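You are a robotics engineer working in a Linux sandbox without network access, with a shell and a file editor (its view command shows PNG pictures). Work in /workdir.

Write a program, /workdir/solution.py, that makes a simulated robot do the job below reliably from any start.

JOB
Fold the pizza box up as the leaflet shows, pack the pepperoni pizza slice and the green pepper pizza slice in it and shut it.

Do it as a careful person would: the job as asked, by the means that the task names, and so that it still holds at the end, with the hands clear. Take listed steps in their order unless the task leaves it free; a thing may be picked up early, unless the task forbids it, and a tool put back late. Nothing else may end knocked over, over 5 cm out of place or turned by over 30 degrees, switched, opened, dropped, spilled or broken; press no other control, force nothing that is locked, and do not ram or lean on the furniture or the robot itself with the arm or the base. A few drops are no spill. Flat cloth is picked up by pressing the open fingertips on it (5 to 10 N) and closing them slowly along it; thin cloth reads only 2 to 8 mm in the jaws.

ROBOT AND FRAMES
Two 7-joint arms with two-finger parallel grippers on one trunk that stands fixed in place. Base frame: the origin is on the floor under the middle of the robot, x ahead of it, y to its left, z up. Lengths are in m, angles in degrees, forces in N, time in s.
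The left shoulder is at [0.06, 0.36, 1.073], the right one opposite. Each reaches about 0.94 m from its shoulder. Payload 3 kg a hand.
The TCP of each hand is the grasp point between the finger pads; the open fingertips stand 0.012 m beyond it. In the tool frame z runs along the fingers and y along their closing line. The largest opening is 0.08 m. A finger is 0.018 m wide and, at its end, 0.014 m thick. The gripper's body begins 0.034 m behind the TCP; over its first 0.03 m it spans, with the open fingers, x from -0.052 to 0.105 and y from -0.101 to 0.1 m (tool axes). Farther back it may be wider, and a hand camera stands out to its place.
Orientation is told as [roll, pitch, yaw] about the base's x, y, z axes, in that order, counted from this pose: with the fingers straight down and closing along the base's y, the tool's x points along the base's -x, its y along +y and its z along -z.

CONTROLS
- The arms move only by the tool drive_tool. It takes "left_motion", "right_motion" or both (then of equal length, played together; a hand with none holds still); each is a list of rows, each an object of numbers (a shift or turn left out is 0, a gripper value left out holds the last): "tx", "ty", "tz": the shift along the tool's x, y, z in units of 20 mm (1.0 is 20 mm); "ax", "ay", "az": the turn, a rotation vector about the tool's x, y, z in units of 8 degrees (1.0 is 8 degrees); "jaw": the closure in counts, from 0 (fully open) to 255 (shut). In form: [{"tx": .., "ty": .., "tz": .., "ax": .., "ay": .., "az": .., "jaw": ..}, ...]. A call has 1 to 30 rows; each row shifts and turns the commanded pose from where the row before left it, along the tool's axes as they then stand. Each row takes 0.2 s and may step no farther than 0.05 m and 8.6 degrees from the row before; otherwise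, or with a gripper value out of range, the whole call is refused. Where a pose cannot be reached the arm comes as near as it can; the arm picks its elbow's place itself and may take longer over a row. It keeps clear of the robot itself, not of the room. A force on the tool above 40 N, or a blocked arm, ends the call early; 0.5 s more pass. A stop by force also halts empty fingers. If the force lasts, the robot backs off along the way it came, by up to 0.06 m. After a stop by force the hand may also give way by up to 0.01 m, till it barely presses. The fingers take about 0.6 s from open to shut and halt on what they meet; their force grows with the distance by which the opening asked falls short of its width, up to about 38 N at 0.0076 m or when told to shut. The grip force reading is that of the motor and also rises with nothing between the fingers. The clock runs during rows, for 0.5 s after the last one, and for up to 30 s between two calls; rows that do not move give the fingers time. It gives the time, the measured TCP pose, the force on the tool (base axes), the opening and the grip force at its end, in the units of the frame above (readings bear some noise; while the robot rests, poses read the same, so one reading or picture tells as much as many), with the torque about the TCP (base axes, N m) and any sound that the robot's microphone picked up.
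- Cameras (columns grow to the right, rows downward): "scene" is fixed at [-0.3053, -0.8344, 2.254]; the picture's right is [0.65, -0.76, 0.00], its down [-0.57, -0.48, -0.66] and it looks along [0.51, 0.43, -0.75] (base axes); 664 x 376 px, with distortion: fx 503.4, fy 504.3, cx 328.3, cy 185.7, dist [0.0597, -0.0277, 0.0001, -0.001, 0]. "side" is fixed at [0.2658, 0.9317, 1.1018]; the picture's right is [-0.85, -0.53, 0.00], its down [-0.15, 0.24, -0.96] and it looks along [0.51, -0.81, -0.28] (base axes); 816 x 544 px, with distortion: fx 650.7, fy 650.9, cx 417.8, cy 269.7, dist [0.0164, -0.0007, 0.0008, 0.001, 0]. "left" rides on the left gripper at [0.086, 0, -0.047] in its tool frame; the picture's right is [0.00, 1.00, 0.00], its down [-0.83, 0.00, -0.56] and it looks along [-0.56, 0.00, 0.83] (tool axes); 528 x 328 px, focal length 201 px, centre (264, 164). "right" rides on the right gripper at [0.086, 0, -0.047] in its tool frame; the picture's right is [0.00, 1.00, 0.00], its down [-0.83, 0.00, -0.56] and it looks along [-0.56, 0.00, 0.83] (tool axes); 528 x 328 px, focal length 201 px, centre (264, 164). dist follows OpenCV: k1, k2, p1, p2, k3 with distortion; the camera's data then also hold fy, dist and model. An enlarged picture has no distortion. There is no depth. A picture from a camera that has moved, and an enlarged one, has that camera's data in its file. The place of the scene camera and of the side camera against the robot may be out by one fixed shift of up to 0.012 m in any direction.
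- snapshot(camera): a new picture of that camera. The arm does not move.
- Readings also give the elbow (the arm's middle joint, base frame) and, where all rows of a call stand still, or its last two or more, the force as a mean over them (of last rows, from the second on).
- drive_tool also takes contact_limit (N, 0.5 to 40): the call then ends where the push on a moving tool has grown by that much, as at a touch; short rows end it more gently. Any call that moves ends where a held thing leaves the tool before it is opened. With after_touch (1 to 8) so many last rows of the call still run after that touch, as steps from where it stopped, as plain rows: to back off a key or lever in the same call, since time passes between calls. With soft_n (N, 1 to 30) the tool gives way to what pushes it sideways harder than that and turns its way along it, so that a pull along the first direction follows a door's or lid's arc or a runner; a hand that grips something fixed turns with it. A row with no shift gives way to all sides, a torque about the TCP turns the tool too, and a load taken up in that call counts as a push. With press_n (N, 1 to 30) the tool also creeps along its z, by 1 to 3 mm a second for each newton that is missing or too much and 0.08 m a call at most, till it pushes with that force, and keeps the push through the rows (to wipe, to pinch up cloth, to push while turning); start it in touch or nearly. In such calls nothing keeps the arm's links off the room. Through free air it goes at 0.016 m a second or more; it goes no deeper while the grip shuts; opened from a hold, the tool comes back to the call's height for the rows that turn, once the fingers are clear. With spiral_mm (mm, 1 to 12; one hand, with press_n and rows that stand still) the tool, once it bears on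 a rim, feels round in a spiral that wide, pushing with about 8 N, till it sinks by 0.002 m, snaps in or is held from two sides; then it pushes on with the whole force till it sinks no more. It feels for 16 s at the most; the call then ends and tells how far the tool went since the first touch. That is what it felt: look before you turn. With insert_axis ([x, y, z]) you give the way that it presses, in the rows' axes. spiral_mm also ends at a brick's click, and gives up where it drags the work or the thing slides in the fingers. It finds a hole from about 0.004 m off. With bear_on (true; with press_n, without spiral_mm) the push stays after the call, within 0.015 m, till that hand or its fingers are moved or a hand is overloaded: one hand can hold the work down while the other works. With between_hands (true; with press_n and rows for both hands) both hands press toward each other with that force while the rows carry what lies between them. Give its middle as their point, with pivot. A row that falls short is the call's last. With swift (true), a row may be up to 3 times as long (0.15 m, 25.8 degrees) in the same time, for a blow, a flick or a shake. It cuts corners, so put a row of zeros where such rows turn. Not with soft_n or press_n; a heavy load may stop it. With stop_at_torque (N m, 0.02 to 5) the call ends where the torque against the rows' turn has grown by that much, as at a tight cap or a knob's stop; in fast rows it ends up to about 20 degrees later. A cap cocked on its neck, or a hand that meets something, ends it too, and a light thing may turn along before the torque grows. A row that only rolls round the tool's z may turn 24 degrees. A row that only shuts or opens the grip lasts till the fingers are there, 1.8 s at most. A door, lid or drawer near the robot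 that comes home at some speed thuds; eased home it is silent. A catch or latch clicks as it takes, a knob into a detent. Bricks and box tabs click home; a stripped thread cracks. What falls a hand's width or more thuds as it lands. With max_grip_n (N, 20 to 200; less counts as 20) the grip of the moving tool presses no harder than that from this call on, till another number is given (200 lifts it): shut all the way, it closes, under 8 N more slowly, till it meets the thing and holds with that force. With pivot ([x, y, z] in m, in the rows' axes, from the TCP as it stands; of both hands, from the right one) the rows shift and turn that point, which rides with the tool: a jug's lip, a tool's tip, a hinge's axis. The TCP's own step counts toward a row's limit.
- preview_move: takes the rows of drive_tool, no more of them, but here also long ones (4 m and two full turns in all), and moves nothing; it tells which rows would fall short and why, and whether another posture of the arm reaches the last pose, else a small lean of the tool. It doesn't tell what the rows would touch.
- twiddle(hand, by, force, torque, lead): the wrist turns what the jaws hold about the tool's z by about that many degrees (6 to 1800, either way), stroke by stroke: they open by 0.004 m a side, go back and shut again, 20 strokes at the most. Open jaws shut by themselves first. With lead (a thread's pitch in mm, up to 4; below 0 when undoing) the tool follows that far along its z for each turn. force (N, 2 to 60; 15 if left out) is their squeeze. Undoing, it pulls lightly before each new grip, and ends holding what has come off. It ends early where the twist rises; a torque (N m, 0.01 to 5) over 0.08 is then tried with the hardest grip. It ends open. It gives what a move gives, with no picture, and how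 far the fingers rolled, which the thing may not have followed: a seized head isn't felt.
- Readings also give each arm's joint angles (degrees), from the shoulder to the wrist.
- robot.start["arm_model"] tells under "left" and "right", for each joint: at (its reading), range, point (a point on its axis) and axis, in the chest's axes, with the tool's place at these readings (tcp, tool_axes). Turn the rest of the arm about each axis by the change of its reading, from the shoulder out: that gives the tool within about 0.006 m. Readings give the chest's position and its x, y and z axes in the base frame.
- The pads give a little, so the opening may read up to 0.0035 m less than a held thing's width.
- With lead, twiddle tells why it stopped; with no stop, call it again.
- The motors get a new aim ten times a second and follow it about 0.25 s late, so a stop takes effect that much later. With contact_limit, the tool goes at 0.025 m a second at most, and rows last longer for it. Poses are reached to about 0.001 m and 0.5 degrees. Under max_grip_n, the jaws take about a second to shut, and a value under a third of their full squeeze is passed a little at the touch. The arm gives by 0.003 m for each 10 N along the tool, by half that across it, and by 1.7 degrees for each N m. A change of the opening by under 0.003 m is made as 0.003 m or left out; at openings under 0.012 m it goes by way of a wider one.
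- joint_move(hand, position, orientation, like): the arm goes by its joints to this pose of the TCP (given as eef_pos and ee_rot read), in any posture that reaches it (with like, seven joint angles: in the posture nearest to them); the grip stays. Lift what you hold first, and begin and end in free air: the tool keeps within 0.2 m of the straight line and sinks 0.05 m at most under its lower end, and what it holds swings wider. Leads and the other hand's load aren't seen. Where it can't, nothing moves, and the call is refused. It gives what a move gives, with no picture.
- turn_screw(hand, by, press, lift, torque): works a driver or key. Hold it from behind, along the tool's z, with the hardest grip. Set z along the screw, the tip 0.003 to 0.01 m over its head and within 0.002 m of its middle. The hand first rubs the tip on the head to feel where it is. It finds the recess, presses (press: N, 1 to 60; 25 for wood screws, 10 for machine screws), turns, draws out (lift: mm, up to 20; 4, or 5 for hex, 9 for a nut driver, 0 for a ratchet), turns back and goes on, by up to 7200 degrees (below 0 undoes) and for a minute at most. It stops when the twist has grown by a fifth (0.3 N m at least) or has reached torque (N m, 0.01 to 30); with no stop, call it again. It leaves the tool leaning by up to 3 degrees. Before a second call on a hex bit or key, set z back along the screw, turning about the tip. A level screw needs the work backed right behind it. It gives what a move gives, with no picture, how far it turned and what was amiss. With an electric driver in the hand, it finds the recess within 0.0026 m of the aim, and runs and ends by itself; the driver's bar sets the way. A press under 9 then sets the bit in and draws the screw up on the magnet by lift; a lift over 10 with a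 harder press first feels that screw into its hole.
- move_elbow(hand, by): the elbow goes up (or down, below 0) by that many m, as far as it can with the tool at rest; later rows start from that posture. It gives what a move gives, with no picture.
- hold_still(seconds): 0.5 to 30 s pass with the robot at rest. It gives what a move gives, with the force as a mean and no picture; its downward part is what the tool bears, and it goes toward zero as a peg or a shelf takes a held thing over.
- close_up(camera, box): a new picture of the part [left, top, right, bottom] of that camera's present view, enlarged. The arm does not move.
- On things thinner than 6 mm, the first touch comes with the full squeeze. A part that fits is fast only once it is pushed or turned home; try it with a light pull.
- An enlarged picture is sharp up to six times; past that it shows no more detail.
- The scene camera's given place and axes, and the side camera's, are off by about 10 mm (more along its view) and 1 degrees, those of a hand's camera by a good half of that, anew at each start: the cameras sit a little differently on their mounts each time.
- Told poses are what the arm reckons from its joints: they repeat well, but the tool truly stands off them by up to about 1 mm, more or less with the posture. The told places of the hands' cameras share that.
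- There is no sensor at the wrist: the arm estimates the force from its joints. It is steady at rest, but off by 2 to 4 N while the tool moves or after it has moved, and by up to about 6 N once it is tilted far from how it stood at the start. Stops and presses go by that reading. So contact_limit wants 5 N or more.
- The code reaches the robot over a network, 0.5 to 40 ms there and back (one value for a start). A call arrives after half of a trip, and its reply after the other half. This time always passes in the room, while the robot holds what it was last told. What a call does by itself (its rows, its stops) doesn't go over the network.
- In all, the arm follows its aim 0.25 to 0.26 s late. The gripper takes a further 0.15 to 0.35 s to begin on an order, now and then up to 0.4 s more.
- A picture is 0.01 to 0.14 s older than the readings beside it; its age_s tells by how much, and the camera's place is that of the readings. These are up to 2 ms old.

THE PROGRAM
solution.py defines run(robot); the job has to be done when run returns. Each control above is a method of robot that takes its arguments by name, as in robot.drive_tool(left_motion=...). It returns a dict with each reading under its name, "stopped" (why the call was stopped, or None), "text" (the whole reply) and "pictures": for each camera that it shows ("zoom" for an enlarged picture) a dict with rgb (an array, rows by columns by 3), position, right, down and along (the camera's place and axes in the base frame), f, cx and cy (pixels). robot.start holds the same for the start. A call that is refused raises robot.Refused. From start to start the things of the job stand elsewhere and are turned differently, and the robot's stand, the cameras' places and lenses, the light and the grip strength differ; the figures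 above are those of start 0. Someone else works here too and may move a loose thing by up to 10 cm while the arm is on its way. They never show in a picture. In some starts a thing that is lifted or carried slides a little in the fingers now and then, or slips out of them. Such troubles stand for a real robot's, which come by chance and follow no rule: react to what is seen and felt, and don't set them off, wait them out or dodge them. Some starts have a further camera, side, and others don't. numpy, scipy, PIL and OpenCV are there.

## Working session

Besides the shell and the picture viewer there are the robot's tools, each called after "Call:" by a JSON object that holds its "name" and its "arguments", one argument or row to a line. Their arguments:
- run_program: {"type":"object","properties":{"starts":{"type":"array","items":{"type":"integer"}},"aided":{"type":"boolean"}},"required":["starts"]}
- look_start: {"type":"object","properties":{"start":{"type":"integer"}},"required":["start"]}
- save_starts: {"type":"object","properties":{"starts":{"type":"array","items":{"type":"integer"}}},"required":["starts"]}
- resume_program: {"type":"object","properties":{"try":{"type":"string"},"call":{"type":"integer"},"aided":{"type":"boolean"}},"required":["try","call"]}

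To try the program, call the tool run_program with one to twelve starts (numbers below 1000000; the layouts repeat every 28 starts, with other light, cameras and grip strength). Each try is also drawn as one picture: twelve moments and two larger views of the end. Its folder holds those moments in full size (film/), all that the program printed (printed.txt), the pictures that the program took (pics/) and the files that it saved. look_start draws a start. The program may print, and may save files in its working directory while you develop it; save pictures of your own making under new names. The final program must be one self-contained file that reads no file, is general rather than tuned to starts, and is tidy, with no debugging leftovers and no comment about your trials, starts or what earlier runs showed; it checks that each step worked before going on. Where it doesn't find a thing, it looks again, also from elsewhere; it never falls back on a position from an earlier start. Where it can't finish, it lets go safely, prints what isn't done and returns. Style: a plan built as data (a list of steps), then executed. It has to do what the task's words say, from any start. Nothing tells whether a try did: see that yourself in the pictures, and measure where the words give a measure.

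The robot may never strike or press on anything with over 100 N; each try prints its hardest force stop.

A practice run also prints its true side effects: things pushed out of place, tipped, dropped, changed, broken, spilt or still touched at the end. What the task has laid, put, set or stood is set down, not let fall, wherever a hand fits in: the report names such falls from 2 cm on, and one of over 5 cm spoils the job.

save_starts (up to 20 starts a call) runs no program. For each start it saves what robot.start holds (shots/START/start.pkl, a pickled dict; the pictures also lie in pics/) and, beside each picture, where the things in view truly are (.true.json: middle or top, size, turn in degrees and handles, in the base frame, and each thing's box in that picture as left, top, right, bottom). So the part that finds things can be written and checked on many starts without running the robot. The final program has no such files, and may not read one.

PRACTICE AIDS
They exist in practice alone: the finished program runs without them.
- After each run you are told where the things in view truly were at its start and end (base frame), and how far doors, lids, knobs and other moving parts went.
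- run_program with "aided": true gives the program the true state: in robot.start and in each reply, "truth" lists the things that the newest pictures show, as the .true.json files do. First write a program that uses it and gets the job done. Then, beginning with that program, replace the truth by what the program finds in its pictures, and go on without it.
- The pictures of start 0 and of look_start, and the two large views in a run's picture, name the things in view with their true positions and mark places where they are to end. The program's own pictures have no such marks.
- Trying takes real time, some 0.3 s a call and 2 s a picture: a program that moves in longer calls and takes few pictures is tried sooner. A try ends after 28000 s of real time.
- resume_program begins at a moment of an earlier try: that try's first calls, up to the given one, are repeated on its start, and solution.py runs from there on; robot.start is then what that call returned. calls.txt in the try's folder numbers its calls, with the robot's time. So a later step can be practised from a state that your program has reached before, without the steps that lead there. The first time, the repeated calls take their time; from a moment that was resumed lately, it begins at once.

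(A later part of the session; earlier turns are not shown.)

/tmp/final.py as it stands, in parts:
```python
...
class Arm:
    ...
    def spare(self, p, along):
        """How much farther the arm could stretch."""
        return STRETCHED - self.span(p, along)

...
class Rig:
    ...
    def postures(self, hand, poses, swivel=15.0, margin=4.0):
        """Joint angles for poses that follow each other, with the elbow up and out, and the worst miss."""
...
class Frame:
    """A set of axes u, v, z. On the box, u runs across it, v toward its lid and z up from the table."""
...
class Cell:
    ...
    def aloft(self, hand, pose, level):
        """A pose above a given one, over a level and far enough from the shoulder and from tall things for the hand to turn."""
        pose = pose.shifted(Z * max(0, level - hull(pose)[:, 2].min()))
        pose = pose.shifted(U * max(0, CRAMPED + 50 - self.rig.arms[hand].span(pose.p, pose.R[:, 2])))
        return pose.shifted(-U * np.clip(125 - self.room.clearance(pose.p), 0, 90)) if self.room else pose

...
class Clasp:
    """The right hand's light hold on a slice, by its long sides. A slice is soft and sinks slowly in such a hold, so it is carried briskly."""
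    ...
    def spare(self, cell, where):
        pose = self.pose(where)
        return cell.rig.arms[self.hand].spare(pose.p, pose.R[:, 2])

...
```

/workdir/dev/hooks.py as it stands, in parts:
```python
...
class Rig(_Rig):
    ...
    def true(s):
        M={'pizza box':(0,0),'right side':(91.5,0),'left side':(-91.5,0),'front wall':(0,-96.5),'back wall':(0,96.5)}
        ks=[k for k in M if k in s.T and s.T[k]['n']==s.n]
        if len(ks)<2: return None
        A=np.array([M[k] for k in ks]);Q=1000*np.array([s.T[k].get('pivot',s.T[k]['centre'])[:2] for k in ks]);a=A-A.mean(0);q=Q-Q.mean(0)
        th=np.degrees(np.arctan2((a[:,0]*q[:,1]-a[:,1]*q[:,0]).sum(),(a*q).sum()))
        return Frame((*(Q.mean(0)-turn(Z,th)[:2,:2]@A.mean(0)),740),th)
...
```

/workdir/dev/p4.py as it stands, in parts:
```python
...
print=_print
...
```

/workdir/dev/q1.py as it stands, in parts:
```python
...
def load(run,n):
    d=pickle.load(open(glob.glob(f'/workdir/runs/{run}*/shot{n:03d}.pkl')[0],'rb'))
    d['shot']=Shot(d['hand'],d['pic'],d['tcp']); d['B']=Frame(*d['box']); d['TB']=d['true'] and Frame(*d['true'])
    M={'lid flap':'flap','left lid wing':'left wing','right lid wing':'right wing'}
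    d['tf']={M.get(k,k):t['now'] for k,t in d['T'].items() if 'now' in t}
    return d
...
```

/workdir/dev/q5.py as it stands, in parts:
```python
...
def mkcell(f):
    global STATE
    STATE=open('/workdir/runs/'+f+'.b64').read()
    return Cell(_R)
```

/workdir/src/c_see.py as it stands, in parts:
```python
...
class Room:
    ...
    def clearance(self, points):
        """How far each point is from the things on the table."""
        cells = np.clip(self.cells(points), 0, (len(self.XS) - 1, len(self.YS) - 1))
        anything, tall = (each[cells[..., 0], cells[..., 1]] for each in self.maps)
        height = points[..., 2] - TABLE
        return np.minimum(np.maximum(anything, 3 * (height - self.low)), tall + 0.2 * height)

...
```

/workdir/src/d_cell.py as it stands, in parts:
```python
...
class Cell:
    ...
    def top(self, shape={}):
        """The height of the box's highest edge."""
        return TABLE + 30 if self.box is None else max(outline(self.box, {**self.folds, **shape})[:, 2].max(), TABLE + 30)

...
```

```bash
cd /workdir && cat src/g_lid.py; cat dev/q5.py dev/hooks.py dev/sum.sh; grep -n "FETCH\|SLICE\|Could not\|SHORT\|PLACE" runs/096_start39/log.txt | head -40
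```

```text
NEAR_PINCH, FAR_PINCH = Pinch("right", -1, -40, 90, 20), Pinch("left", 1, -20, 90, 0)
TIP, SHUT = 98.0, 173.0
RAISED = {"back wall": 35.0, "lid": -2.0}
UNSURE_LID = {"back wall": 8.0, "lid": 3.0}


class Tipper(Pinch):
    """A pinch that stands the tray on its back end, so that the table bends the back wall's crease and spares the lid's."""

    def tipped(self, box, angle):
        on_end, upright = (self.pose(box.turned(vec(0, 96.5, 1.5), U, -each)) for each in (angle, min(angle, 92)))
        return on_end.shifted(Z * (upright.p - on_end.p))

    def stroke(self):
        return self.hand, [self.tipped(LOCAL, angle) for angle in (0, 50, TIP)]

    def tip(self, cell, end):
        start = np.degrees(Rotation.from_matrix(cell.rig.aim[self.hand].R @ self.pose(cell.box).R.T).magnitude())
        cell.rig.move(self.hand, *(self.tipped(cell.box, angle) for angle, in between([(start,), (end,)], 3)), carrying=True)

    def set_down(self, cell):
        if cell.rig.gap(self.hand) > 0.8:
            self.tip(cell, 0)
        super().set_down(cell)


TIPPER = Tipper("left", -1, -32, -90, 15)


def lid_strokes(cell):
    return [TIPPER.stroke()]


def raise_lid(cell):
    """Creases the back wall by tipping the tray over it. When the tray comes down again, the wall lifts the lid."""
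    hand = TIPPER.hand
    cell.aside(other(hand))
    TIPPER.take(cell, [cell.box.turned(vec(0, 96.5, 1.5), U, -angle) for angle in (50, TIP)])
    TIPPER.tip(cell, TIP)
    cell.rig.wait(10)
    note(cell, hand, "held")
    TIPPER.check(cell)
    cell.folds.update(RAISED)
    TIPPER.release(cell)
    note(cell, hand, "free")
    cell.inspect(hand, UNSURE_LID, [swung(8)])


# The lid's rims: where the jaws take each, how they point, and how far it is bent to stay half folded.
RIM_GRIPS = {"flap": ((5, 349), tool(-(cos(20) * V + sin(20) * U), U), 113.0),
             "right wing": ((102, 282), tool(-(cos(70) * V + sin(70) * U), V), 100.0),
             "left wing": ((-102, 282), tool(-(cos(70) * V - sin(70) * U), V), 100.0)}


def rim_pose(box, folds, name, angle, gap=None):
    at, R, _ = RIM_GRIPS[name]
    return panel(box, name, {**folds, name: angle}).pose((*at, 1.5), R, gap=gap)


def rim_strokes(cell, name, pinch):
    over = RIM_GRIPS[name][2]
    poses = [rim_pose(LOCAL, cell.folds, name, share * over).back(off) for share, off in ((0, 45), (0.58, 60), (0.58, 0), (1, 0))]
    return [pinch.stroke(), (other(pinch.hand), poses)]


def bend_rim(cell, name, pinch):
    """One hand holds the tray while the other takes a wing or the flap by its faces and bends it past square."""
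    rig, hand, over, start = cell.rig, other(pinch.hand), RIM_GRIPS[name][2], cell.angle(name)
    cell.aside(hand)
    pinch.take(cell)
    pinch.press(cell, 8)

    def at(angle, gap=None):
        return rim_pose(cell.box, cell.folds, name, angle, gap)

    cell.travel(hand, at(start, 70).back(45), [at(over / 2), at(over)])
    rig.move(hand, at(start), step=15)
    rig.jaws(hand, 0, 7)
    note(cell, hand, "pinch")
    if not 0.8 < rig.gap(hand) < 6:
        raise Trouble("the jaws missed the %s" % name)
    rig.move(hand, *(at(angle) for angle in np.linspace(start, over, 20)))
    rig.wait(8)
    note(cell, hand, "over")
    if rig.gap(hand) < 0.8:
        raise Trouble("the %s slipped out of the jaws" % name)
    rig.move(hand, *(at(angle) for angle in np.linspace(over, 0.58 * over, 7)))
    rig.jaws(hand, 30, 4)
    rig.move(hand, rig.aim[hand].back(60), step=20)
    cell.folds[name] = 0.58 * over
    cell.park(hand)
    pinch.release(cell)
    pinch.look(cell, UNSURE_LID, [{name: start}])


def swung(angle):
    """The folds of the back wall and lid when the lid has been swung up by an angle in all."""
    wall = np.interp(angle, (0, 97, 115, 125), (0, 84, 89, 90))
    return {"back wall": wall, "lid": angle - wall}


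def lid_shape(angle, wings, flap=65.5):
    return {**swung(angle), "left wing": wings, "right wing": wings, "flap": flap}


LID_SHAPES = [*(lid_shape(angle, 58.0) for angle in (45, 70, 95)), *(lid_shape(angle, 88.0) for angle in (125, 150, 170)), lid_shape(180, 88.0, 90.0)]


def cradle(box, s, angle, rest):
    """The shut fingers against a wing's outer face, pressing it the squarer the farther the lid has swung."""
    share = np.interp(angle, (80, 112), (0, 1))
    wing, R = rest + (93 - rest) * share, turn(V, -97 * s) @ turn(U, 15) @ tool(Z, -s * U)
    normal = vec(s * sin(wing), 0, -cos(wing))
    spot = min((vec(x, y, 12) for x in (-9, 9) for y in (-14, 14)), key=lambda corner: R @ corner @ normal)
    at = vec(s * (87 + 24 * cos(wing) - 1.5 * min(1, 3 * share)), 283, 1.5 + 24 * sin(wing)) + 1.5 * normal
    return panel(box, "lid", swung(angle)).pose(at, R, spot, 0)


def tuck_strokes(cell):
    strokes = [(hand, [cradle(LOCAL, s, angle, 58).back(off) for angle, off in ((30, 40), (90, 0), (152, 15))]) for hand, s in zip(HANDS, (1, -1))]
    return strokes + [("right", [block_pose(LOCAL, 35)]), ("left", [astride(LOCAL, 62, 80, 22, 20), astride(LOCAL, 88, 60, 0, 0)])]


def tuck_wings(cell, end=152.0):
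    """Both hands swing the lid over by its wings and squeeze these so that they go down inside the side walls."""
    rig, signs = cell.rig, {"left": 1, "right": -1}
    cell.inspect("left", UNSURE_LID)
    start = cell.angle(*LID) - 8

    def at(hand, angle):
        return cradle(cell.box, signs[hand], angle, cell.folds[SIDES[signs[hand]] + " wing"])

    for hand in HANDS:
        cell.travel(hand, at(hand, start).back(40), [at(hand, 90), at(hand, end)], 30)
    rig.play({hand: rig.line(hand, [at(hand, start)], 12) for hand in HANDS})
    for stop in (80, 135, end):
        if stop > start:
            rig.play({hand: [at(hand, angle) for angle in np.arange(stop, start, -2.5)[::-1]] for hand in HANDS})
            start = stop
            for hand in HANDS: note(cell, hand, stop)
    rig.wait(5)
    cell.folds.update(swung(end), **{"left wing": 88.0, "right wing": 88.0})
    rig.play({hand: rig.line(hand, [at(hand, end).back(15)], 5) for hand in HANDS})
    rig.play({hand: rig.line(hand, [at(hand, end).back(60).shifted(160 * Z)], 25) for hand in HANDS})
    cell.park("right")
    cell.inspect("left", {"back wall": 3.0, "lid": 12.0}, LID_SHAPES[:4])


def block_pose(box, out=0.0, z=30.0):
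    """The fingertips behind the back wall, so that the box cannot slide back."""
    return box.pose((0, 98 + out, z), grip(-90, (U, -28)), (-9, 0, 12), 70)


def astride(box, lid, gap, beyond, lean):
    """One finger on the lid and the other before its flap, a distance beyond the flap's crease."""
    R = turn(U, lean) @ tool(Z, U)
    at = (0, 327.7 + beyond, gap * sin(lean))
    return panel(box, "lid", {"back wall": 90.0, "lid": lid}).pose(at, R, (0, np.sign(R[1, 1]) * gap / 2, 12), gap)


def check_flap(cell, hand):
    """Seen from the front, a flap that has stayed outside makes the box seem nearer than it does from the side."""
    box = cell.box
    cell.overlook(hand, -1)
    if box.local(cell.box.origin)[1] < -7:
        cell.box, cell.folds["flap"] = box, 45.0


def shut_lid(cell):
    """Draws the flap in with one finger, while the other presses the lid down till the flap is behind the front wall."""
    rig, hand, blocker = cell.rig, "left", "right"
    cell.inspect(hand, {"lid": 5.0})
    box, start = cell.box, min(cell.angle(*LID) - 94, 62)
    cell.aside(hand)
    cell.travel(blocker, block_pose(box, 35, 160))
    rig.move(blocker, block_pose(box, 35, 110), block_pose(box, 15))
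    rig.move(blocker, block_pose(box, 0.5), step=5)
    keys = [(start, 80, 22, 20), (66, 80, 21, 20), (68, 50, -6.5, 20), (76, 50, -6.5, 20), (82, 50, -6.5, 20), (83, 60, 4, 12), (88, 60, 0, 0)]
    cell.travel(hand, astride(box, *keys[0]).shifted(110 * Z), [astride(box, *keys[-1])])
    rig.move(hand, astride(box, *keys[0]), step=15)
    for pair in zip(keys, keys[1:]):
        rig.move(hand, *(astride(box, *key) for key in between(pair, (1.5, 5, 5, 2))), step=4)
        note(cell, hand, pair[1])
    rig.wait(5)
    cell.folds.update({"back wall": 90.0, "lid": 90.0, "flap": 90.0})
    rig.shift(hand, 12 * Z, step=4)
    rig.shift(hand, 120 * Z)
    cell.park(hand)
    rig.move(blocker, block_pose(box, 20), block_pose(box, 35, 130), step=15)
    cell.park(blocker)
    cell.inspect(hand, {"back wall": 3.0, "lid": 5.0}, LID_SHAPES[4:6])
    if cell.angle(*LID) >= SHUT:
        cell.folds.update(lid_shape(180, 88.0, 90.0))
        check_flap(cell, hand)
exec(open('/workdir/dev/p4.py').read())
def mkcell(f):
    global STATE
    STATE=open('/workdir/runs/'+f+'.b64').read()
    return Cell(_R)

# ---------------- dev only ----------------
import pickle, sys, time
from PIL import Image
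_log=open('log.txt','w'); _print=print
def print(*a,**k):
    _print(*a,**k,file=_log); _log.flush()
np.set_printoptions(suppress=True,linewidth=220,precision=1)
def _seg(a,b,n=8): return a+(b-a)*np.linspace(0,1,n)[:,None]
HB=[((-9,9),(-54,54),(-5,12)),((-24,24),(-101,101),(-60,-34)),((-31,31),(-103,103),(-108,-60)),((-53,-28),(-18,18),(-80,-43)),((75,108),(-17,17),(-81,-48))]
def _boxpts(bx,d=12):
    g=[np.linspace(a,b,max(2,int((b-a)/d)+1)) for a,b in bx]
    return np.stack(np.meshgrid(*g),-1).reshape(-1,3)
HP=np.vstack([_boxpts(b) for b in HB[1:]])
def spheres(arm,q):
    P,A,p,R=arm.forward(np.array(q,float)); z=R[:,2]
    S=[np.c_[_seg(P[0],P[2]),[65]*8],np.c_[_seg(P[2],P[3],3),[68]*3],np.c_[_seg(P[3],P[4],10),[58]*10],np.c_[_seg(P[4],p-210*z,3),[55]*3],np.c_[_seg(p-250*z,p-150*z,4),[52,52,48,44]]]
    b=-arm.outward*A[5]; f=(P[3]-P[4])/np.linalg.norm(P[3]-P[4])
    S.append(np.array([[*(P[4]+75*b),55],[*(P[4]+85*b+50*f),40],[*(P[4]+80*b+100*f),35],[*(P[4]+55*b+160*f),40]]))
    return np.vstack(S),p,R
def boxdist(pts,p,R,gap):
    L=(pts-p)@R; out=[]
    for i,b in enumerate(HB):
        b=np.array(b,float)
        if i==0: b[1]=(-gap/2-24,gap/2+24); b[2]=(-34,12)
        d=np.maximum(b[:,0]-L,L-b[:,1]); out.append(np.linalg.norm(np.maximum(d,0),axis=1)+np.minimum(d.max(1),0))
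    return np.min(out,0)
def clearance(rig):
    S={h:spheres(rig.arms[h],rig.read[h+'_joint angles']) for h in HANDS}
    a,b=S['left'][0],S['right'][0]
    arm=(np.linalg.norm(a[:,None,:3]-b[None,:,:3],axis=2)-a[:,3:]-b[:,3]).min()
    hand=1e9
    for h,o in(('left','right'),('right','left')):
        s,p,R=S[h]; s2,p2,R2=S[o]
        hand=min(hand,(boxdist(s2[:,:3],p,R,rig.gap(h))-s2[:,3]).min(),boxdist(HP@R2.T+p2,p,R,rig.gap(h)).min())
    return round(arm),round(hand)
def tableclear(arm,q,edge=430):
    S=spheres(arm,q)[0]; return round(float((np.hypot(np.maximum(S[:,2]-740,0),np.maximum(edge-S[:,0],0))-S[:,3]).min()))
def handclear(P,g):
    out=1e9
    for h,o in(('left','right'),('right','left')):
        z=P[o].R[:,2]; p=P[o].p
        out=min(out,boxdist(HP@P[o].R.T+p,P[h].p,P[h].R,g[h]).min(),(boxdist(_seg(p-250*z,p-150*z,4),P[h].p,P[h].R,g[h])-[52,52,48,44]).min())
    return out
HIDE=[]; TIMES=Counter()
import base64,zlib,os
_Rig=Rig
SHORT=lambda k:k.replace('left ','L').replace('right ','R').replace('front ','f').replace('back ','b').replace('lid w','w').replace('lid f','f').replace(' ','')
class Rig(_Rig):
    def __init__(s,robot):
        s.T={}; s.k=0; s.cams={}; s.n=N0; s.robot=robot; s.aided='truth' in robot.start or AIDED
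        st=dict(robot.start)
        s.eat(st)
        if 'left_eef_pos' not in st or 'chest position' not in st: st.update(robot.hold_still(seconds=0.5)); s.n+=1
        st.setdefault('arm_model',ARM_MODEL)
        class P: pass
        p=P(); p.start=st
        _Rig.__init__(s,p); s.robot=robot
    def eat(s,r):
        for t in r.get('truth',[]) or []: s.T[t['name'].replace('pizza box ','')]=t; t['n']=s.n
    def call(s,name,**a):
        t=time.time()
        try: r=_Rig.call(s,name,**a); TIMES[name]+=time.time()-t; TIMES['n'+name]+=1
        except s.robot.Refused as e:
            s.n+=1; print('REFUSED',s.n,name,str(e)[:200]); raise
        s.n+=1; s.eat(r)
        if r.get('stopped'): print('STOP',s.n,name,r['stopped'][:60],[(s.force(h).round(),round(s.gap(h),1)) for h in HANDS if h+' hand' in r['stopped']])
        for l in r['text'].split('\n'):
            if 'out of reach' in l: print('SHORT',s.n,l[:160])
            if 'sound' in l or 'heard' in l: print('SOUND',s.n,l[:100])
        if name in('drive_tool','joint_move'):
            c=clearance(s)
            c=(*c,*[tableclear(s.arms[h],s.read[h+'_joint angles']) for h in HANDS])
            if min(c)<6: print('CLEAR',s.n,c)
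        return r
    def play(s,paths,*o):
        n=max(map(len,paths.values())); g={h:s.gap(h) for h in HANDS}; worst=1e9
        for i in range(n):
            P={h:(paths[h][min(i,len(paths[h])-1)] if h in paths else s.aim[h]) for h in HANDS}
            for h in HANDS: g[h]=g[h] if P[h].gap is None else P[h].gap
            if np.linalg.norm(P['left'].p-P['right'].p)<330: worst=min(worst,handclear(P,g))
        if worst<6: print('HANDS near',s.n,round(worst))
        return _Rig.play(s,paths,*o)
    def zoom(s,cam,P,rad):
        if cam not in s.cams: s.cams[cam]=s.call('snapshot',camera=cam)['pictures'][cam]
        pic=s.cams[cam]
        d=P/1000-pic['position']; z=d@pic['along']
        u=pic['cx']+pic['f']*(d@pic['right'])/z; v=pic['cy']+pic['f']*(d@pic['down'])/z; r=pic['f']*rad/1000/z
        H,W=pic['rgb'].shape[:2]; ru=r*W/H
        return s.call('close_up',camera=cam,box=[int(max(0,u-ru)),int(max(0,v-r)),int(min(W,u+ru)),int(min(H,v+r))])['pictures']['zoom']
    def save(s,img,tag):
        Image.fromarray(img).save('v%03d_%s.png'%(s.n,str(tag).replace(' ','')))
    def true(s):
        M={'pizza box':(0,0),'right side':(91.5,0),'left side':(-91.5,0),'front wall':(0,-96.5),'back wall':(0,96.5)}
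        ks=[k for k in M if k in s.T and s.T[k]['n']==s.n]
        if len(ks)<2: return None
        A=np.array([M[k] for k in ks]);Q=1000*np.array([s.T[k].get('pivot',s.T[k]['centre'])[:2] for k in ks]);a=A-A.mean(0);q=Q-Q.mean(0)
        th=np.degrees(np.arctan2((a[:,0]*q[:,1]-a[:,1]*q[:,0]).sum(),(a*q).sum()))
        return Frame((*(Q.mean(0)-turn(Z,th)[:2,:2]@A.mean(0)),740),th)
    def angles(s):
        return ' '.join('%s=%d'%(SHORT(k),round(t['now'])) for k,t in sorted(s.T.items()) if "now" in t and t['n']==s.n and abs(t["now"])>1.5 and not any(x in k for x in HIDE))
def boxerr(cell):
    T=cell.rig.true()
    return '' if T is None else 'err %s'%np.r_[T.local(cell.box.origin)[:2],wrap(cell.box.yaw-T.yaw)]
def slicerr(cell,name,f):
    t=cell.rig.T.get(name+' pizza slice')
    if not t or t['n']!=cell.rig.n: return ''
    T=Frame(1000*np.array(t['centre']),t['yaw']); return 'err %s'%np.r_[T.local(f.origin),wrap(f.yaw-T.yaw)]
VERBOSE=0; PEEK=None
def note(cell,h,tag,extra=''):
    r=cell.rig; B=cell.box; p=r.pose(h); t=''
    if not VERBOSE: return
    if PEEK and r.aided:
        r.save(r.zoom(PEEK[0],B.point(*PEEK[1]),PEEK[2])['rgb'],tag); t=boxerr(cell)+' '+r.angles()
    print(' ',r.n,tag,h[0],np.ravel(extra) if len(extra) else B.local(p.p+12*p.R[:,2]),'e',(p.p-r.aim[h].p)@B.axes,'F',(r.force(h)@B.axes).round(),'w %.1f %.0f'%(r.gap(h),r.read[h+'_grip_force']),t)
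_Cell=Cell
class Cell(_Cell):
    def __init__(s,robot):
        _Cell.__init__(s,robot)
        if STATE:
            d=pickle.loads(zlib.decompress(base64.b64decode(STATE)))
            F=lambda x: Frame(*x)
            s.mounts,s.calibrated,s.folds=d['mounts'],d['calibrated'],d['folds']; s.box=F(d['box']); s.slices={k:F(v) for k,v in d['slices'].items()}
            s.room=Room.__new__(Room); s.room.edge=d['edge']; s.room.maps=[m.astype(np.float32) for m in d['maps']]
            s.rig.aim={h:Pose(*d['aim'][h]) for h in HANDS}; s.__dict__.update(d['more']); s.packed={k:F(v) for k,v in d.get('packed',{}).items()}
            if len(s.packed)==2: s.room.low=BOARD
    def dump(s,tag=''):
        F=lambda f:(f.origin,f.axes)
        if s.room is None: return
        d=dict(mounts=s.mounts,calibrated=s.calibrated,folds=s.folds,box=F(s.box),slices={k:F(v) for k,v in s.slices.items()},edge=s.room.edge,maps=[np.clip(m,-300,300).astype(np.int16) for m in s.room.maps],aim={h:(a.p,a.R,a.gap) for h,a in s.rig.aim.items()},more={k:v for k,v in s.__dict__.items() if k in('done',)},packed={k:F(v) for k,v in s.packed.items()})
        open('state%03d.b64'%s.rig.n,'wb').write(base64.b64encode(zlib.compress(pickle.dumps(d))))
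        print('STATE',s.rig.n,tag)
    def shoot(s,hand):
        shot=_Cell.shoot(s,hand)
        if s.box is not None:
            T=s.rig.true()
            pickle.dump(dict(hand=hand,pic=dict(rgb=shot.rgb.astype(np.uint8),f=shot.f,cx=shot.centre[0]+.5,cy=shot.centre[1]+.5,position=shot.origin/1000,right=shot.axes[:,0],down=shot.axes[:,1],along=shot.axes[:,2]),tcp=shot.tcp,mount=s.mounts[hand],box=(s.box.origin,s.box.axes),folds=dict(s.folds),true=T and (T.origin,T.axes),T=dict(s.rig.T),n=s.rig.n),open('shot%03d.pkl'%s.rig.n,'wb'))
        return shot
    def calibrate(s,hand):
        _Cell.calibrate(s,hand); print('CAL',s.rig.n,hand,s.mounts[hand],boxerr(s))
    def look(s,hand,*a,**k):
        B=s.box
        try: _Cell.look(s,hand,*a,**k)
        except Trouble:
            print('LOST',s.rig.n,hand,sum(s.fits.values()),s.rig.angles()); raise
        d=np.linalg.norm(s.box.origin-B.origin)+2*abs(wrap(s.box.yaw-B.yaw))
        print('LOOK',s.rig.n,hand[0],np.r_[s.box.origin[:2],s.box.yaw].round(),'moved %.1f'%d,boxerr(s),sum(s.fits.values()),' '.join('%s=%d'%(SHORT(k),round(v)) for k,v in sorted(s.folds.items()) if abs(v)>1.5 and not any(x in k for x in HIDE)),'|',s.rig.angles())
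STOP_AT=None
class Enough(Exception): pass
def begin(cell,step):
    cell.dump(step.words)
    if STOP_AT and STOP_AT in step.words: raise Enough()
    if cell.angle('front wall')>78: HIDE[:]=['ear','front wall','inner','top','side']
_run=run
def run(robot):
    t=time.time()
    try: _run(robot); print('TIMES',round(time.time()-t),round(time.process_time()),{k:round(v) for k,v in TIMES.items()})
    except Enough: print('ENOUGH')
    except Exception:
        import traceback; print('CRASH',traceback.format_exc())
#!/bin/bash
# sum.sh N : brief log of the last N runs
cd /workdir; for d in $(ls -d runs/* | tail -$1); do python3 - $d <<'P'
import sys,re
st='';out=[];errs=[];end='?';t=''
for l in open(sys.argv[1]+'/log.txt'):
    l=l.rstrip()
    if l.startswith('STATE'): st=l; continue
    if l.startswith(('MERIT','SLICE','SLIDE','CAL','FETCH')) or 'held thing' in l and l.startswith('STOP'): continue
    if l.startswith('PLACED') and max(map(float,l[8:-1].split()))<6: continue
    if l.startswith('LOOK'):
        e=re.search(r'err \[(.*?)\]',l); mv=float(re.search(r'moved ([\d.]+)',l).group(1)); g,w=map(int,re.search(r'\[ *(\d+) +(\d+)\] ',l[l.index('moved'):]).groups())
        e=[abs(float(x)) for x in e.group(1).split()] if e else [0,0,0]
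        errs.append(max(e[:2]))
        if max(e[:2])<3.5 and e[2]<1 and mv<(25 if 'side' in st else 10) and w<0.1*g and g>40: continue
    if l.startswith('SOUND') and 'click' in l: continue
    if l.startswith('The box is folded'): end='OK'; continue
    if l.startswith('TIMES'): t=l.split()[1]; continue
    out.append('   '+('['+' '.join(st.split()[1:2]+st.split()[-2:])+'] ' if st else '')+l[:150]); 
print('==',sys.argv[1][5:],end,t,'s; worst look %.1f'%max(errs or [0])); 
for o in out: print(o)
P
done
68:SLICE green pepper [ 760.5 -227.1  766. ] 145.5 0.68 err [-3.8 -2.5  5.  -0.5]
69:SLICE green pepper [ 758.2 -224.2  766. ] 145.5 0.67 err [-0.3 -3.5  5.  -0.5]
71:SLICE green pepper [606.8  65.  757. ] 175.5 0.71 err [-0.5 -3.1  5.   0.5]
72:PLACED [0.5 1.5 0.4]
74:SLICE pepperoni [844.9 -90.7 766. ] 151.5 0.83 err [-2.8 -3.   5.   0.5]
75:FETCH {'yaw': np.float64(90.0), 'along': np.float64(25.0), 'lean': np.float64(-15.0), 'tilt': 0, 'name': None, 'rest': None} 23.39964590719228 [ 789.4 -151.3  766. ] 40.81296511137771
76:Could not pack the other slice: a pose was out of reach.
80:SLICE pepperoni [846.6 -89.9 766. ] 151.5 0.81 err [-3.9 -4.6  5.   0.5]
81:FETCH {'yaw': np.float64(90.0), 'along': np.float64(45.0), 'lean': np.float64(-10.0), 'tilt': 0, 'name': None, 'rest': None} 24.673287383684965 [ 790.4 -150.8  766. ] 39.73817393366937
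82:Could not pack the other slice: a pose was out of reach.
86:SLICE pepperoni [844.5 -90.4 766. ] 151.5 0.83 err [-2.3 -3.1  5.   0.5]
87:FETCH {'yaw': np.float64(90.0), 'along': np.float64(25.0), 'lean': np.float64(-15.0), 'tilt': 0, 'name': None, 'rest': None} 23.709889107992353 [ 789.2 -151.1  766. ] 40.996512483984816
88:Could not pack the other slice: a pose was out of reach.
92:SLICE pepperoni [844.5 -90.4 766. ] 151.5 0.82 err [-2.3 -3.1  5.   0.5]
93:FETCH {'yaw': np.float64(90.0), 'along': np.float64(25.0), 'lean': np.float64(-15.0), 'tilt': 0, 'name': None, 'rest': None} 23.709889107992353 [ 789.2 -151.1  766. ] 40.996512483984816
94:Could not pack the other slice: a pose was out of reach.
```

```bash
cd /workdir && sed -n 66,100p runs/096_start39/log.txt | cut -c1-200; cat dev/p4.py | head -40; cat > /tmp/t1.py <<'E'
exec(open('/workdir/dev/q5.py').read())
cell=mkcell('096_start39/state445')
rig=cell.rig
seen=Frame((844.9,-90.7,766),151.5); goal=Frame((789.4,-151.3,766),151.5)
c=Clasp(90,25,-15,0)
print(cell.top(), cell.folds)
pose=c.pose(seen,70,70)
for extra in (0,40,90,150):
    end=cell.aloft('right',pose,cell.top()+25+extra)
    print(extra,end.p,pose.p,rig.arms['right'].spare(end.p,end.R[:,2]),rig.arms['right'].spare(pose.p,pose.R[:,2]),cell.room.clearance(end.p))
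    print(rig.postures('right',[end,pose,c.pose(seen),c.pose(goal)]))
E
python3 /tmp/t1.py
```

```text
LOOK 420 l [651.  60.  85.] moved 0.8 err [-0.1  1.3  0.1] [74  0] bwall=35 flap=66 Lwing=58 Rwing=58 | bwall=34 Lwing=58
STATE 420 pack one slice
SLICE green pepper [ 760.5 -227.1  766. ] 145.5 0.68 err [-3.8 -2.5  5.  -0.5]
SLICE green pepper [ 758.2 -224.2  766. ] 145.5 0.67 err [-0.3 -3.5  5.  -0.5]
LOOK 444 r [653.  62.  85.] moved 3.1 err [ 1.3 -1.1  0.3] [111   0] bwall=35 flap=66 Lwing=58 Rwing=58 | bwall=34 Lwing=58
SLICE green pepper [606.8  65.  757. ] 175.5 0.71 err [-0.5 -3.1  5.   0.5]
PLACED [0.5 1.5 0.4]
STATE 445 pack the other slice
SLICE pepperoni [844.9 -90.7 766. ] 151.5 0.83 err [-2.8 -3.   5.   0.5]
FETCH {'yaw': np.float64(90.0), 'along': np.float64(25.0), 'lean': np.float64(-15.0), 'tilt': 0, 'name': None, 'rest': None} 23.39964590719228 [ 789.4 -151.3  766. ] 40.81296511137771
Could not pack the other slice: a pose was out of reach.
STATE 455 pack the other slice
LOOK 457 l [651.  59.  85.] moved 2.9 err [-1.1  0.5  0.3] [118   0] bwall=36 flap=66 Lwing=58 Rwing=58 | bwall=34 flap=66 Rwing=57
STATE 457 pack the other slice
SLICE pepperoni [846.6 -89.9 766. ] 151.5 0.81 err [-3.9 -4.6  5.   0.5]
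FETCH {'yaw': np.float64(90.0), 'along': np.float64(45.0), 'lean': np.float64(-10.0), 'tilt': 0, 'name': None, 'rest': None} 24.673287383684965 [ 790.4 -150.8  766. ] 39.73817393366937
Could not pack the other slice: a pose was out of reach.
STATE 467 pack the other slice
LOOK 469 l [651.  60.  85.] moved 0.8 err [-0.6  0.8  0.4] [126   0] bwall=37 flap=66 Lwing=58 Rwing=58 | bwall=34 flap=66 Rwing=57
STATE 469 pack the other slice
SLICE pepperoni [844.5 -90.4 766. ] 151.5 0.83 err [-2.3 -3.1  5.   0.5]
FETCH {'yaw': np.float64(90.0), 'along': np.float64(25.0), 'lean': np.float64(-15.0), 'tilt': 0, 'name': None, 'rest': None} 23.709889107992353 [ 789.2 -151.1  766. ] 40.996512483984816
Could not pack the other slice: a pose was out of reach.
STATE 479 pack the other slice
LOOK 481 l [651.  60.  85.] moved 0.3 err [-0.7  0.8  0.3] [124   0] bwall=37 flap=66 Lwing=58 Rwing=58 | bwall=34 flap=66 Rwing=57
STATE 481 pack the other slice
SLICE pepperoni [844.5 -90.4 766. ] 151.5 0.82 err [-2.3 -3.1  5.   0.5]
FETCH {'yaw': np.float64(90.0), 'along': np.float64(25.0), 'lean': np.float64(-15.0), 'tilt': 0, 'name': None, 'rest': None} 23.709889107992353 [ 789.2 -151.1  766. ] 40.996512483984816
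Could not pack the other slice: a pose was out of reach.
STATE 491 pack the other slice
LOOK 493 l [651.  60.  85.] moved 0.3 err [-0.9  0.8  0.3] [120   0] bwall=38 flap=66 Lwing=58 Rwing=58 | bwall=34 flap=66 Rwing=57
Not done: pack the other slice; swing the lid over with its wings inside; shut the lid with its flap inside.
TIMES 1442 78 {'joint_move': 197, 'njoint_move': 67, 'snapshot': 65, 'nsnapshot': 60, 'drive_tool': 840, 'ndrive_tool': 358, 'hold_still': 153, 'nhold_still': 14}
import os; os.makedirs('/tmp/o',exist_ok=True); os.chdir('/tmp/o')
import glob
exec(''.join(open(f).read() for f in sorted(glob.glob('/workdir/src/[a-y]_*.py')))+open('/workdir/dev/armmodel.txt').read()+'STATE=None;N0=0;AIDED=False\n'+open('/workdir/dev/hooks.py').read())
print=_print
d=pickle.load(open('/workdir/shots/1/start.pkl','rb'))
class _R: start=d
rig=Rig(_R)
src=open('/workdir/dev/offl.py').read()
exec(src[src.index('def clear2'):])
909.3756516399171 {'left side': 90, 'left front ear': 90, 'left back ear': np.float64(85.58745022320123), 'right side': 90, 'right front ear': 90, 'right back ear': np.float64(85.66402837803435), 'front wall': np.float64(89.23791844474586), 'wall top': 80, 'inner wall': 100, 'back wall': np.float64(34.72200787631827), 'lid': np.float64(-1.0021407107392462), 'flap': 65.53999999999999, 'right wing': 57.99999999999999, 'left wing': 57.99999999999999}
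0 [ 831.5 -115.4  946. ] [ 831.5 -115.4  837.9] 31.56276396645626 32.108597907626404 322.1933523110772
([array([ 38.4,  59.8, -42.9,  58.5,  51.9,  67. , 115. ]), array([ 31.9,  64.6, -28.2,  59.3,  44.2,  54.9, 115. ]), array([ 29.3,  72.3, -24.6,  54.3,  43.8,  50.8, 115. ]), array([ 13.5,  54. ,  -0.2,  84.6,  21.1,  33. , 115. ])], np.float64(0.06284949704631751))
40 [ 831.5 -115.4  986. ] [ 831.5 -115.4  837.9] 27.085803964381512 32.108597907626404 330.1933523110772
([array([ 41. ,  61. , -52.2,  55.5,  58.3,  73.6, 115. ]), array([ 31.9,  64.6, -28.2,  59.3,  44.2,  54.9, 115. ]), array([ 29.3,  72.3, -24.6,  54.3,  43.8,  50.8, 115. ]), array([ 13.5,  54. ,  -0.2,  84.6,  21.1,  33. , 115. ])], np.float64(0.09475272348811277))
90 [ 831.5 -115.4 1036. ] [ 831.5 -115.4  837.9] 18.324065104786996 32.108597907626404 340.19335231107715
([array([ 43.8,  68.4, -74.8,  49.3,  77.7,  86.6, 115. ]), array([ 31.9,  64.6, -28.2,  59.3,  44.2,  54.9, 115. ]), array([ 29.3,  72.3, -24.6,  54.3,  43.8,  50.8, 115. ]), array([ 13.5,  54. ,  -0.2,  84.6,  21.1,  33. , 115. ])], np.float64(0.42270662111536933))
150 [ 831.5 -115.4 1096. ] [ 831.5 -115.4  837.9] 3.343923372864424 32.108597907626404 352.19335231107715
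([array([ -11.5,   79.8,  106.8,   44.4,  -88.7,   93.9, -205. ]), array([ -18.4,   88.4,   78.5,   57.3,  -76.1,   67.5, -205. ]), array([ -16.6,   95. ,   77.7,   53.9,  -81. ,   63. , -205. ]), array([ -26.9,   72.8,   52.8,   81.6,  -56.2,   44.3, -205. ])], np.float64(5.460866420693373))
```

```bash
cd /workdir && grep -h "Could not" runs/09[3-6]*/log.txt | sed 's/[0-9.]\+/N/g' | cut -c1-130 | sort | uniq -c | sort -rn | head -30; python3 - <<'E'
import json,glob
for k in range(28):
    T={}
    for f in glob.glob('/workdir/shots/%d/pics/*.true.json'%k)+glob.glob('/workdir/shots/%d/*.true.json'%k):
        d=json.load(open(f))
        d=d if isinstance(d,list) else d.get('things',d)
        for t in d: T[t['name']]=t
    print(k,[(n[:5],[round(1000*x) for x in T[n]['centre'][:2]],round(T[n]['yaw'])) for n in T if 'slice' in n or 'board' in n])
E
```

```text
     10 Could not bend the lid's left wing: a pose was out of reachN
      5 Could not fold up the other side: stopped in row N (left hand): the force on the tool passed its limit at N N (the readings are fr
      4 Could not shut the lid with its flap inside: the box is not where it wasN
      4 Could not pack the other slice: a pose was out of reachN
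      3 Could not fold up one side: stopped in row N (left hand): the force on the tool passed its limit at N N (the readings are from aft
      2 Could not fold in the back ears: the box is not where it wasN
      1 Could not raise the back wall and the lid: stopped in row N (left hand): the held thing left the tool; the commanded pose is now t
      1 Could not pack the other slice: the green pepper slice does not lie in its place in the boxN
      1 Could not fold up the other side: the box is not where it wasN
0 [('peppe', [770, -177], 80), ('green', [614, -141], 75)]
1 [('peppe', [618, -292], -115), ('green', [759, -367], -120), ('servi', [688, -329], -118)]
2 [('peppe', [679, -252], -72), ('green', [833, -210], -77), ('servi', [756, -231], -75)]
3 [('peppe', [737, -217], -95), ('green', [896, -240], -100)]
4 [('peppe', [693, -55], -88), ('green', [853, -57], -93), ('servi', [773, -56], -91)]
5 [('peppe', [703, -234], -13), ('green', [747, -80], -18)]
6 [('peppe', [704, -260], -46), ('green', [825, -156], -51), ('servi', [764, -208], -49)]
7 [('peppe', [847, -62], 142), ('green', [743, -183], 137), ('servi', [795, -123], 139)]
8 [('peppe', [840, -300], 88), ('green', [681, -286], 83), ('servi', [760, -293], 85)]
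9 [('peppe', [733, -260], 46), ('green', [624, -143], 41), ('servi', [678, -201], 43)]
10 [('peppe', [701, -193], -93), ('green', [860, -209], -98), ('servi', [780, -201], -96)]
11 [('peppe', [841, -92], 151), ('green', [756, -227], 146), ('servi', [799, -160], 148)]
12 [('peppe', [710, -190], 144), ('green', [609, -314], 139), ('servi', [659, -252], 141)]
13 [('peppe', [865, -125], 123), ('green', [726, -205], 118)]
14 [('peppe', [901, -168], 141), ('green', [793, -287], 136)]
15 [('peppe', [801, -428], 32), ('green', [723, -288], 27)]
16 [('peppe', [789, -85], 75), ('green', [637, -34], 70), ('servi', [713, -60], 72)]
17 [('peppe', [685, -181], -30), ('green', [773, -47], -35)]
18 [('peppe', [705, -428], 20), ('green', [658, -275], 15)]
19 [('peppe', [906, -234], 62), ('green', [770, -151], 57)]
20 [('peppe', [783, -66], -168), ('green', [809, -224], -173)]
21 [('peppe', [862, -58], 175), ('green', [839, -216], 170)]
22 [('peppe', [621, -101], -136), ('green', [727, -221], -141), ('servi', [674, -161], -139)]
23 [('peppe', [913, -218], 90), ('green', [753, -211], 85)]
24 [('peppe', [591, -345], 1), ('green', [598, -185], -4), ('servi', [595, -265], -2)]
25 [('peppe', [754, -128], 89), ('green', [594, -118], 84), ('servi', [674, -123], 86)]
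26 [('peppe', [668, -200], -60), ('green', [812, -129], -65), ('servi', [740, -164], -63)]
27 [('peppe', [778, -101], 121), ('green', [636, -175], 116), ('servi', [707, -138], 118)]
```

```bash
cd /workdir && ls runs/096_start39/ | head -30; cat runs/096_start39/printed.txt | head; grep -n "SLICE" runs/09[5-6]*/log.txt | awk '{print $1,$2,$3,$4,$5,$6,$7,$8}' | sed 's/runs.//; s/.log.txt//' | awk -F: '{ if (c[$1]++<1 || 0) print }' | head -30
```

```text
calls.txt
film
film.png
log.txt
pics
printed.txt
shot007.pkl
shot008.pkl
shot011.pkl
shot013.pkl
shot015.pkl
shot017.pkl
shot019.pkl
shot021.pkl
shot042.pkl
shot066.pkl
shot088.pkl
shot091.pkl
shot103.pkl
shot106.pkl
shot127.pkl
shot151.pkl
shot173.pkl
shot175.pkl
shot178.pkl
shot180.pkl
shot182.pkl
shot184.pkl
shot188.pkl
shot200.pkl
095_start1:68:SLICE pepperoni [ 618.4 -291.2 766. ] -115.50000000000001
095_start12:71:SLICE green pepper [ 610.4 -312.9 766. ]
095_start14:62:SLICE green pepper [ 797.2 -285.7 766. ]
095_start15:65:SLICE green pepper [ 724.1 -287. 766. ]
095_start17:65:SLICE pepperoni [ 686.9 -180.2 766. ] -30.00000000000003
095_start18:73:SLICE green pepper [ 657.6 -273.9 766. ]
095_start2:68:SLICE pepperoni [ 680.1 -250.7 766. ] -72.00000000000001
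095_start20:65:SLICE green pepper [ 810.4 -223.7 766. ]
095_start22:72:SLICE pepperoni [623.6 -99.9 766. ] -135.00000000000003 0.82
095_start6:67:SLICE pepperoni [ 707. -259.7 766. ] -45.000000000000036
095_start8:69:SLICE green pepper [ 681.7 -287. 766. ]
095_start9:71:SLICE green pepper [ 625.8 -141.1 766. ]
096_start28:83:SLICE green pepper [ 613.9 -140.2 766. ]
096_start31:69:SLICE pepperoni [ 738.4 -216.6 766. ] -94.50000000000001
096_start32:71:SLICE pepperoni [693.9 -54.1 766. ] -87.00000000000001 0.83
096_start33:71:SLICE pepperoni [ 704.7 -232.2 766. ] -12.000000000000037
096_start37:99:SLICE green pepper [ 625.8 -141.1 766. ]
096_start39:68:SLICE green pepper [ 760.5 -227.1 766. ]
096_start40:71:SLICE green pepper [ 610.5 -315. 766. ]
096_start44:82:SLICE green pepper [638.3 -32.9 766. ] 69.0
096_start52:86:SLICE pepperoni [ 593.6 -344.5 766. ] 1.5000000000000002
096_start53:75:SLICE green pepper [ 595. -117. 766.] 84.0
096_start54:72:SLICE pepperoni [ 669.9 -198.2 766. ] -59.99999999999999
096_start55:68:SLICE green pepper [ 637.4 -175.1 766. ]
```

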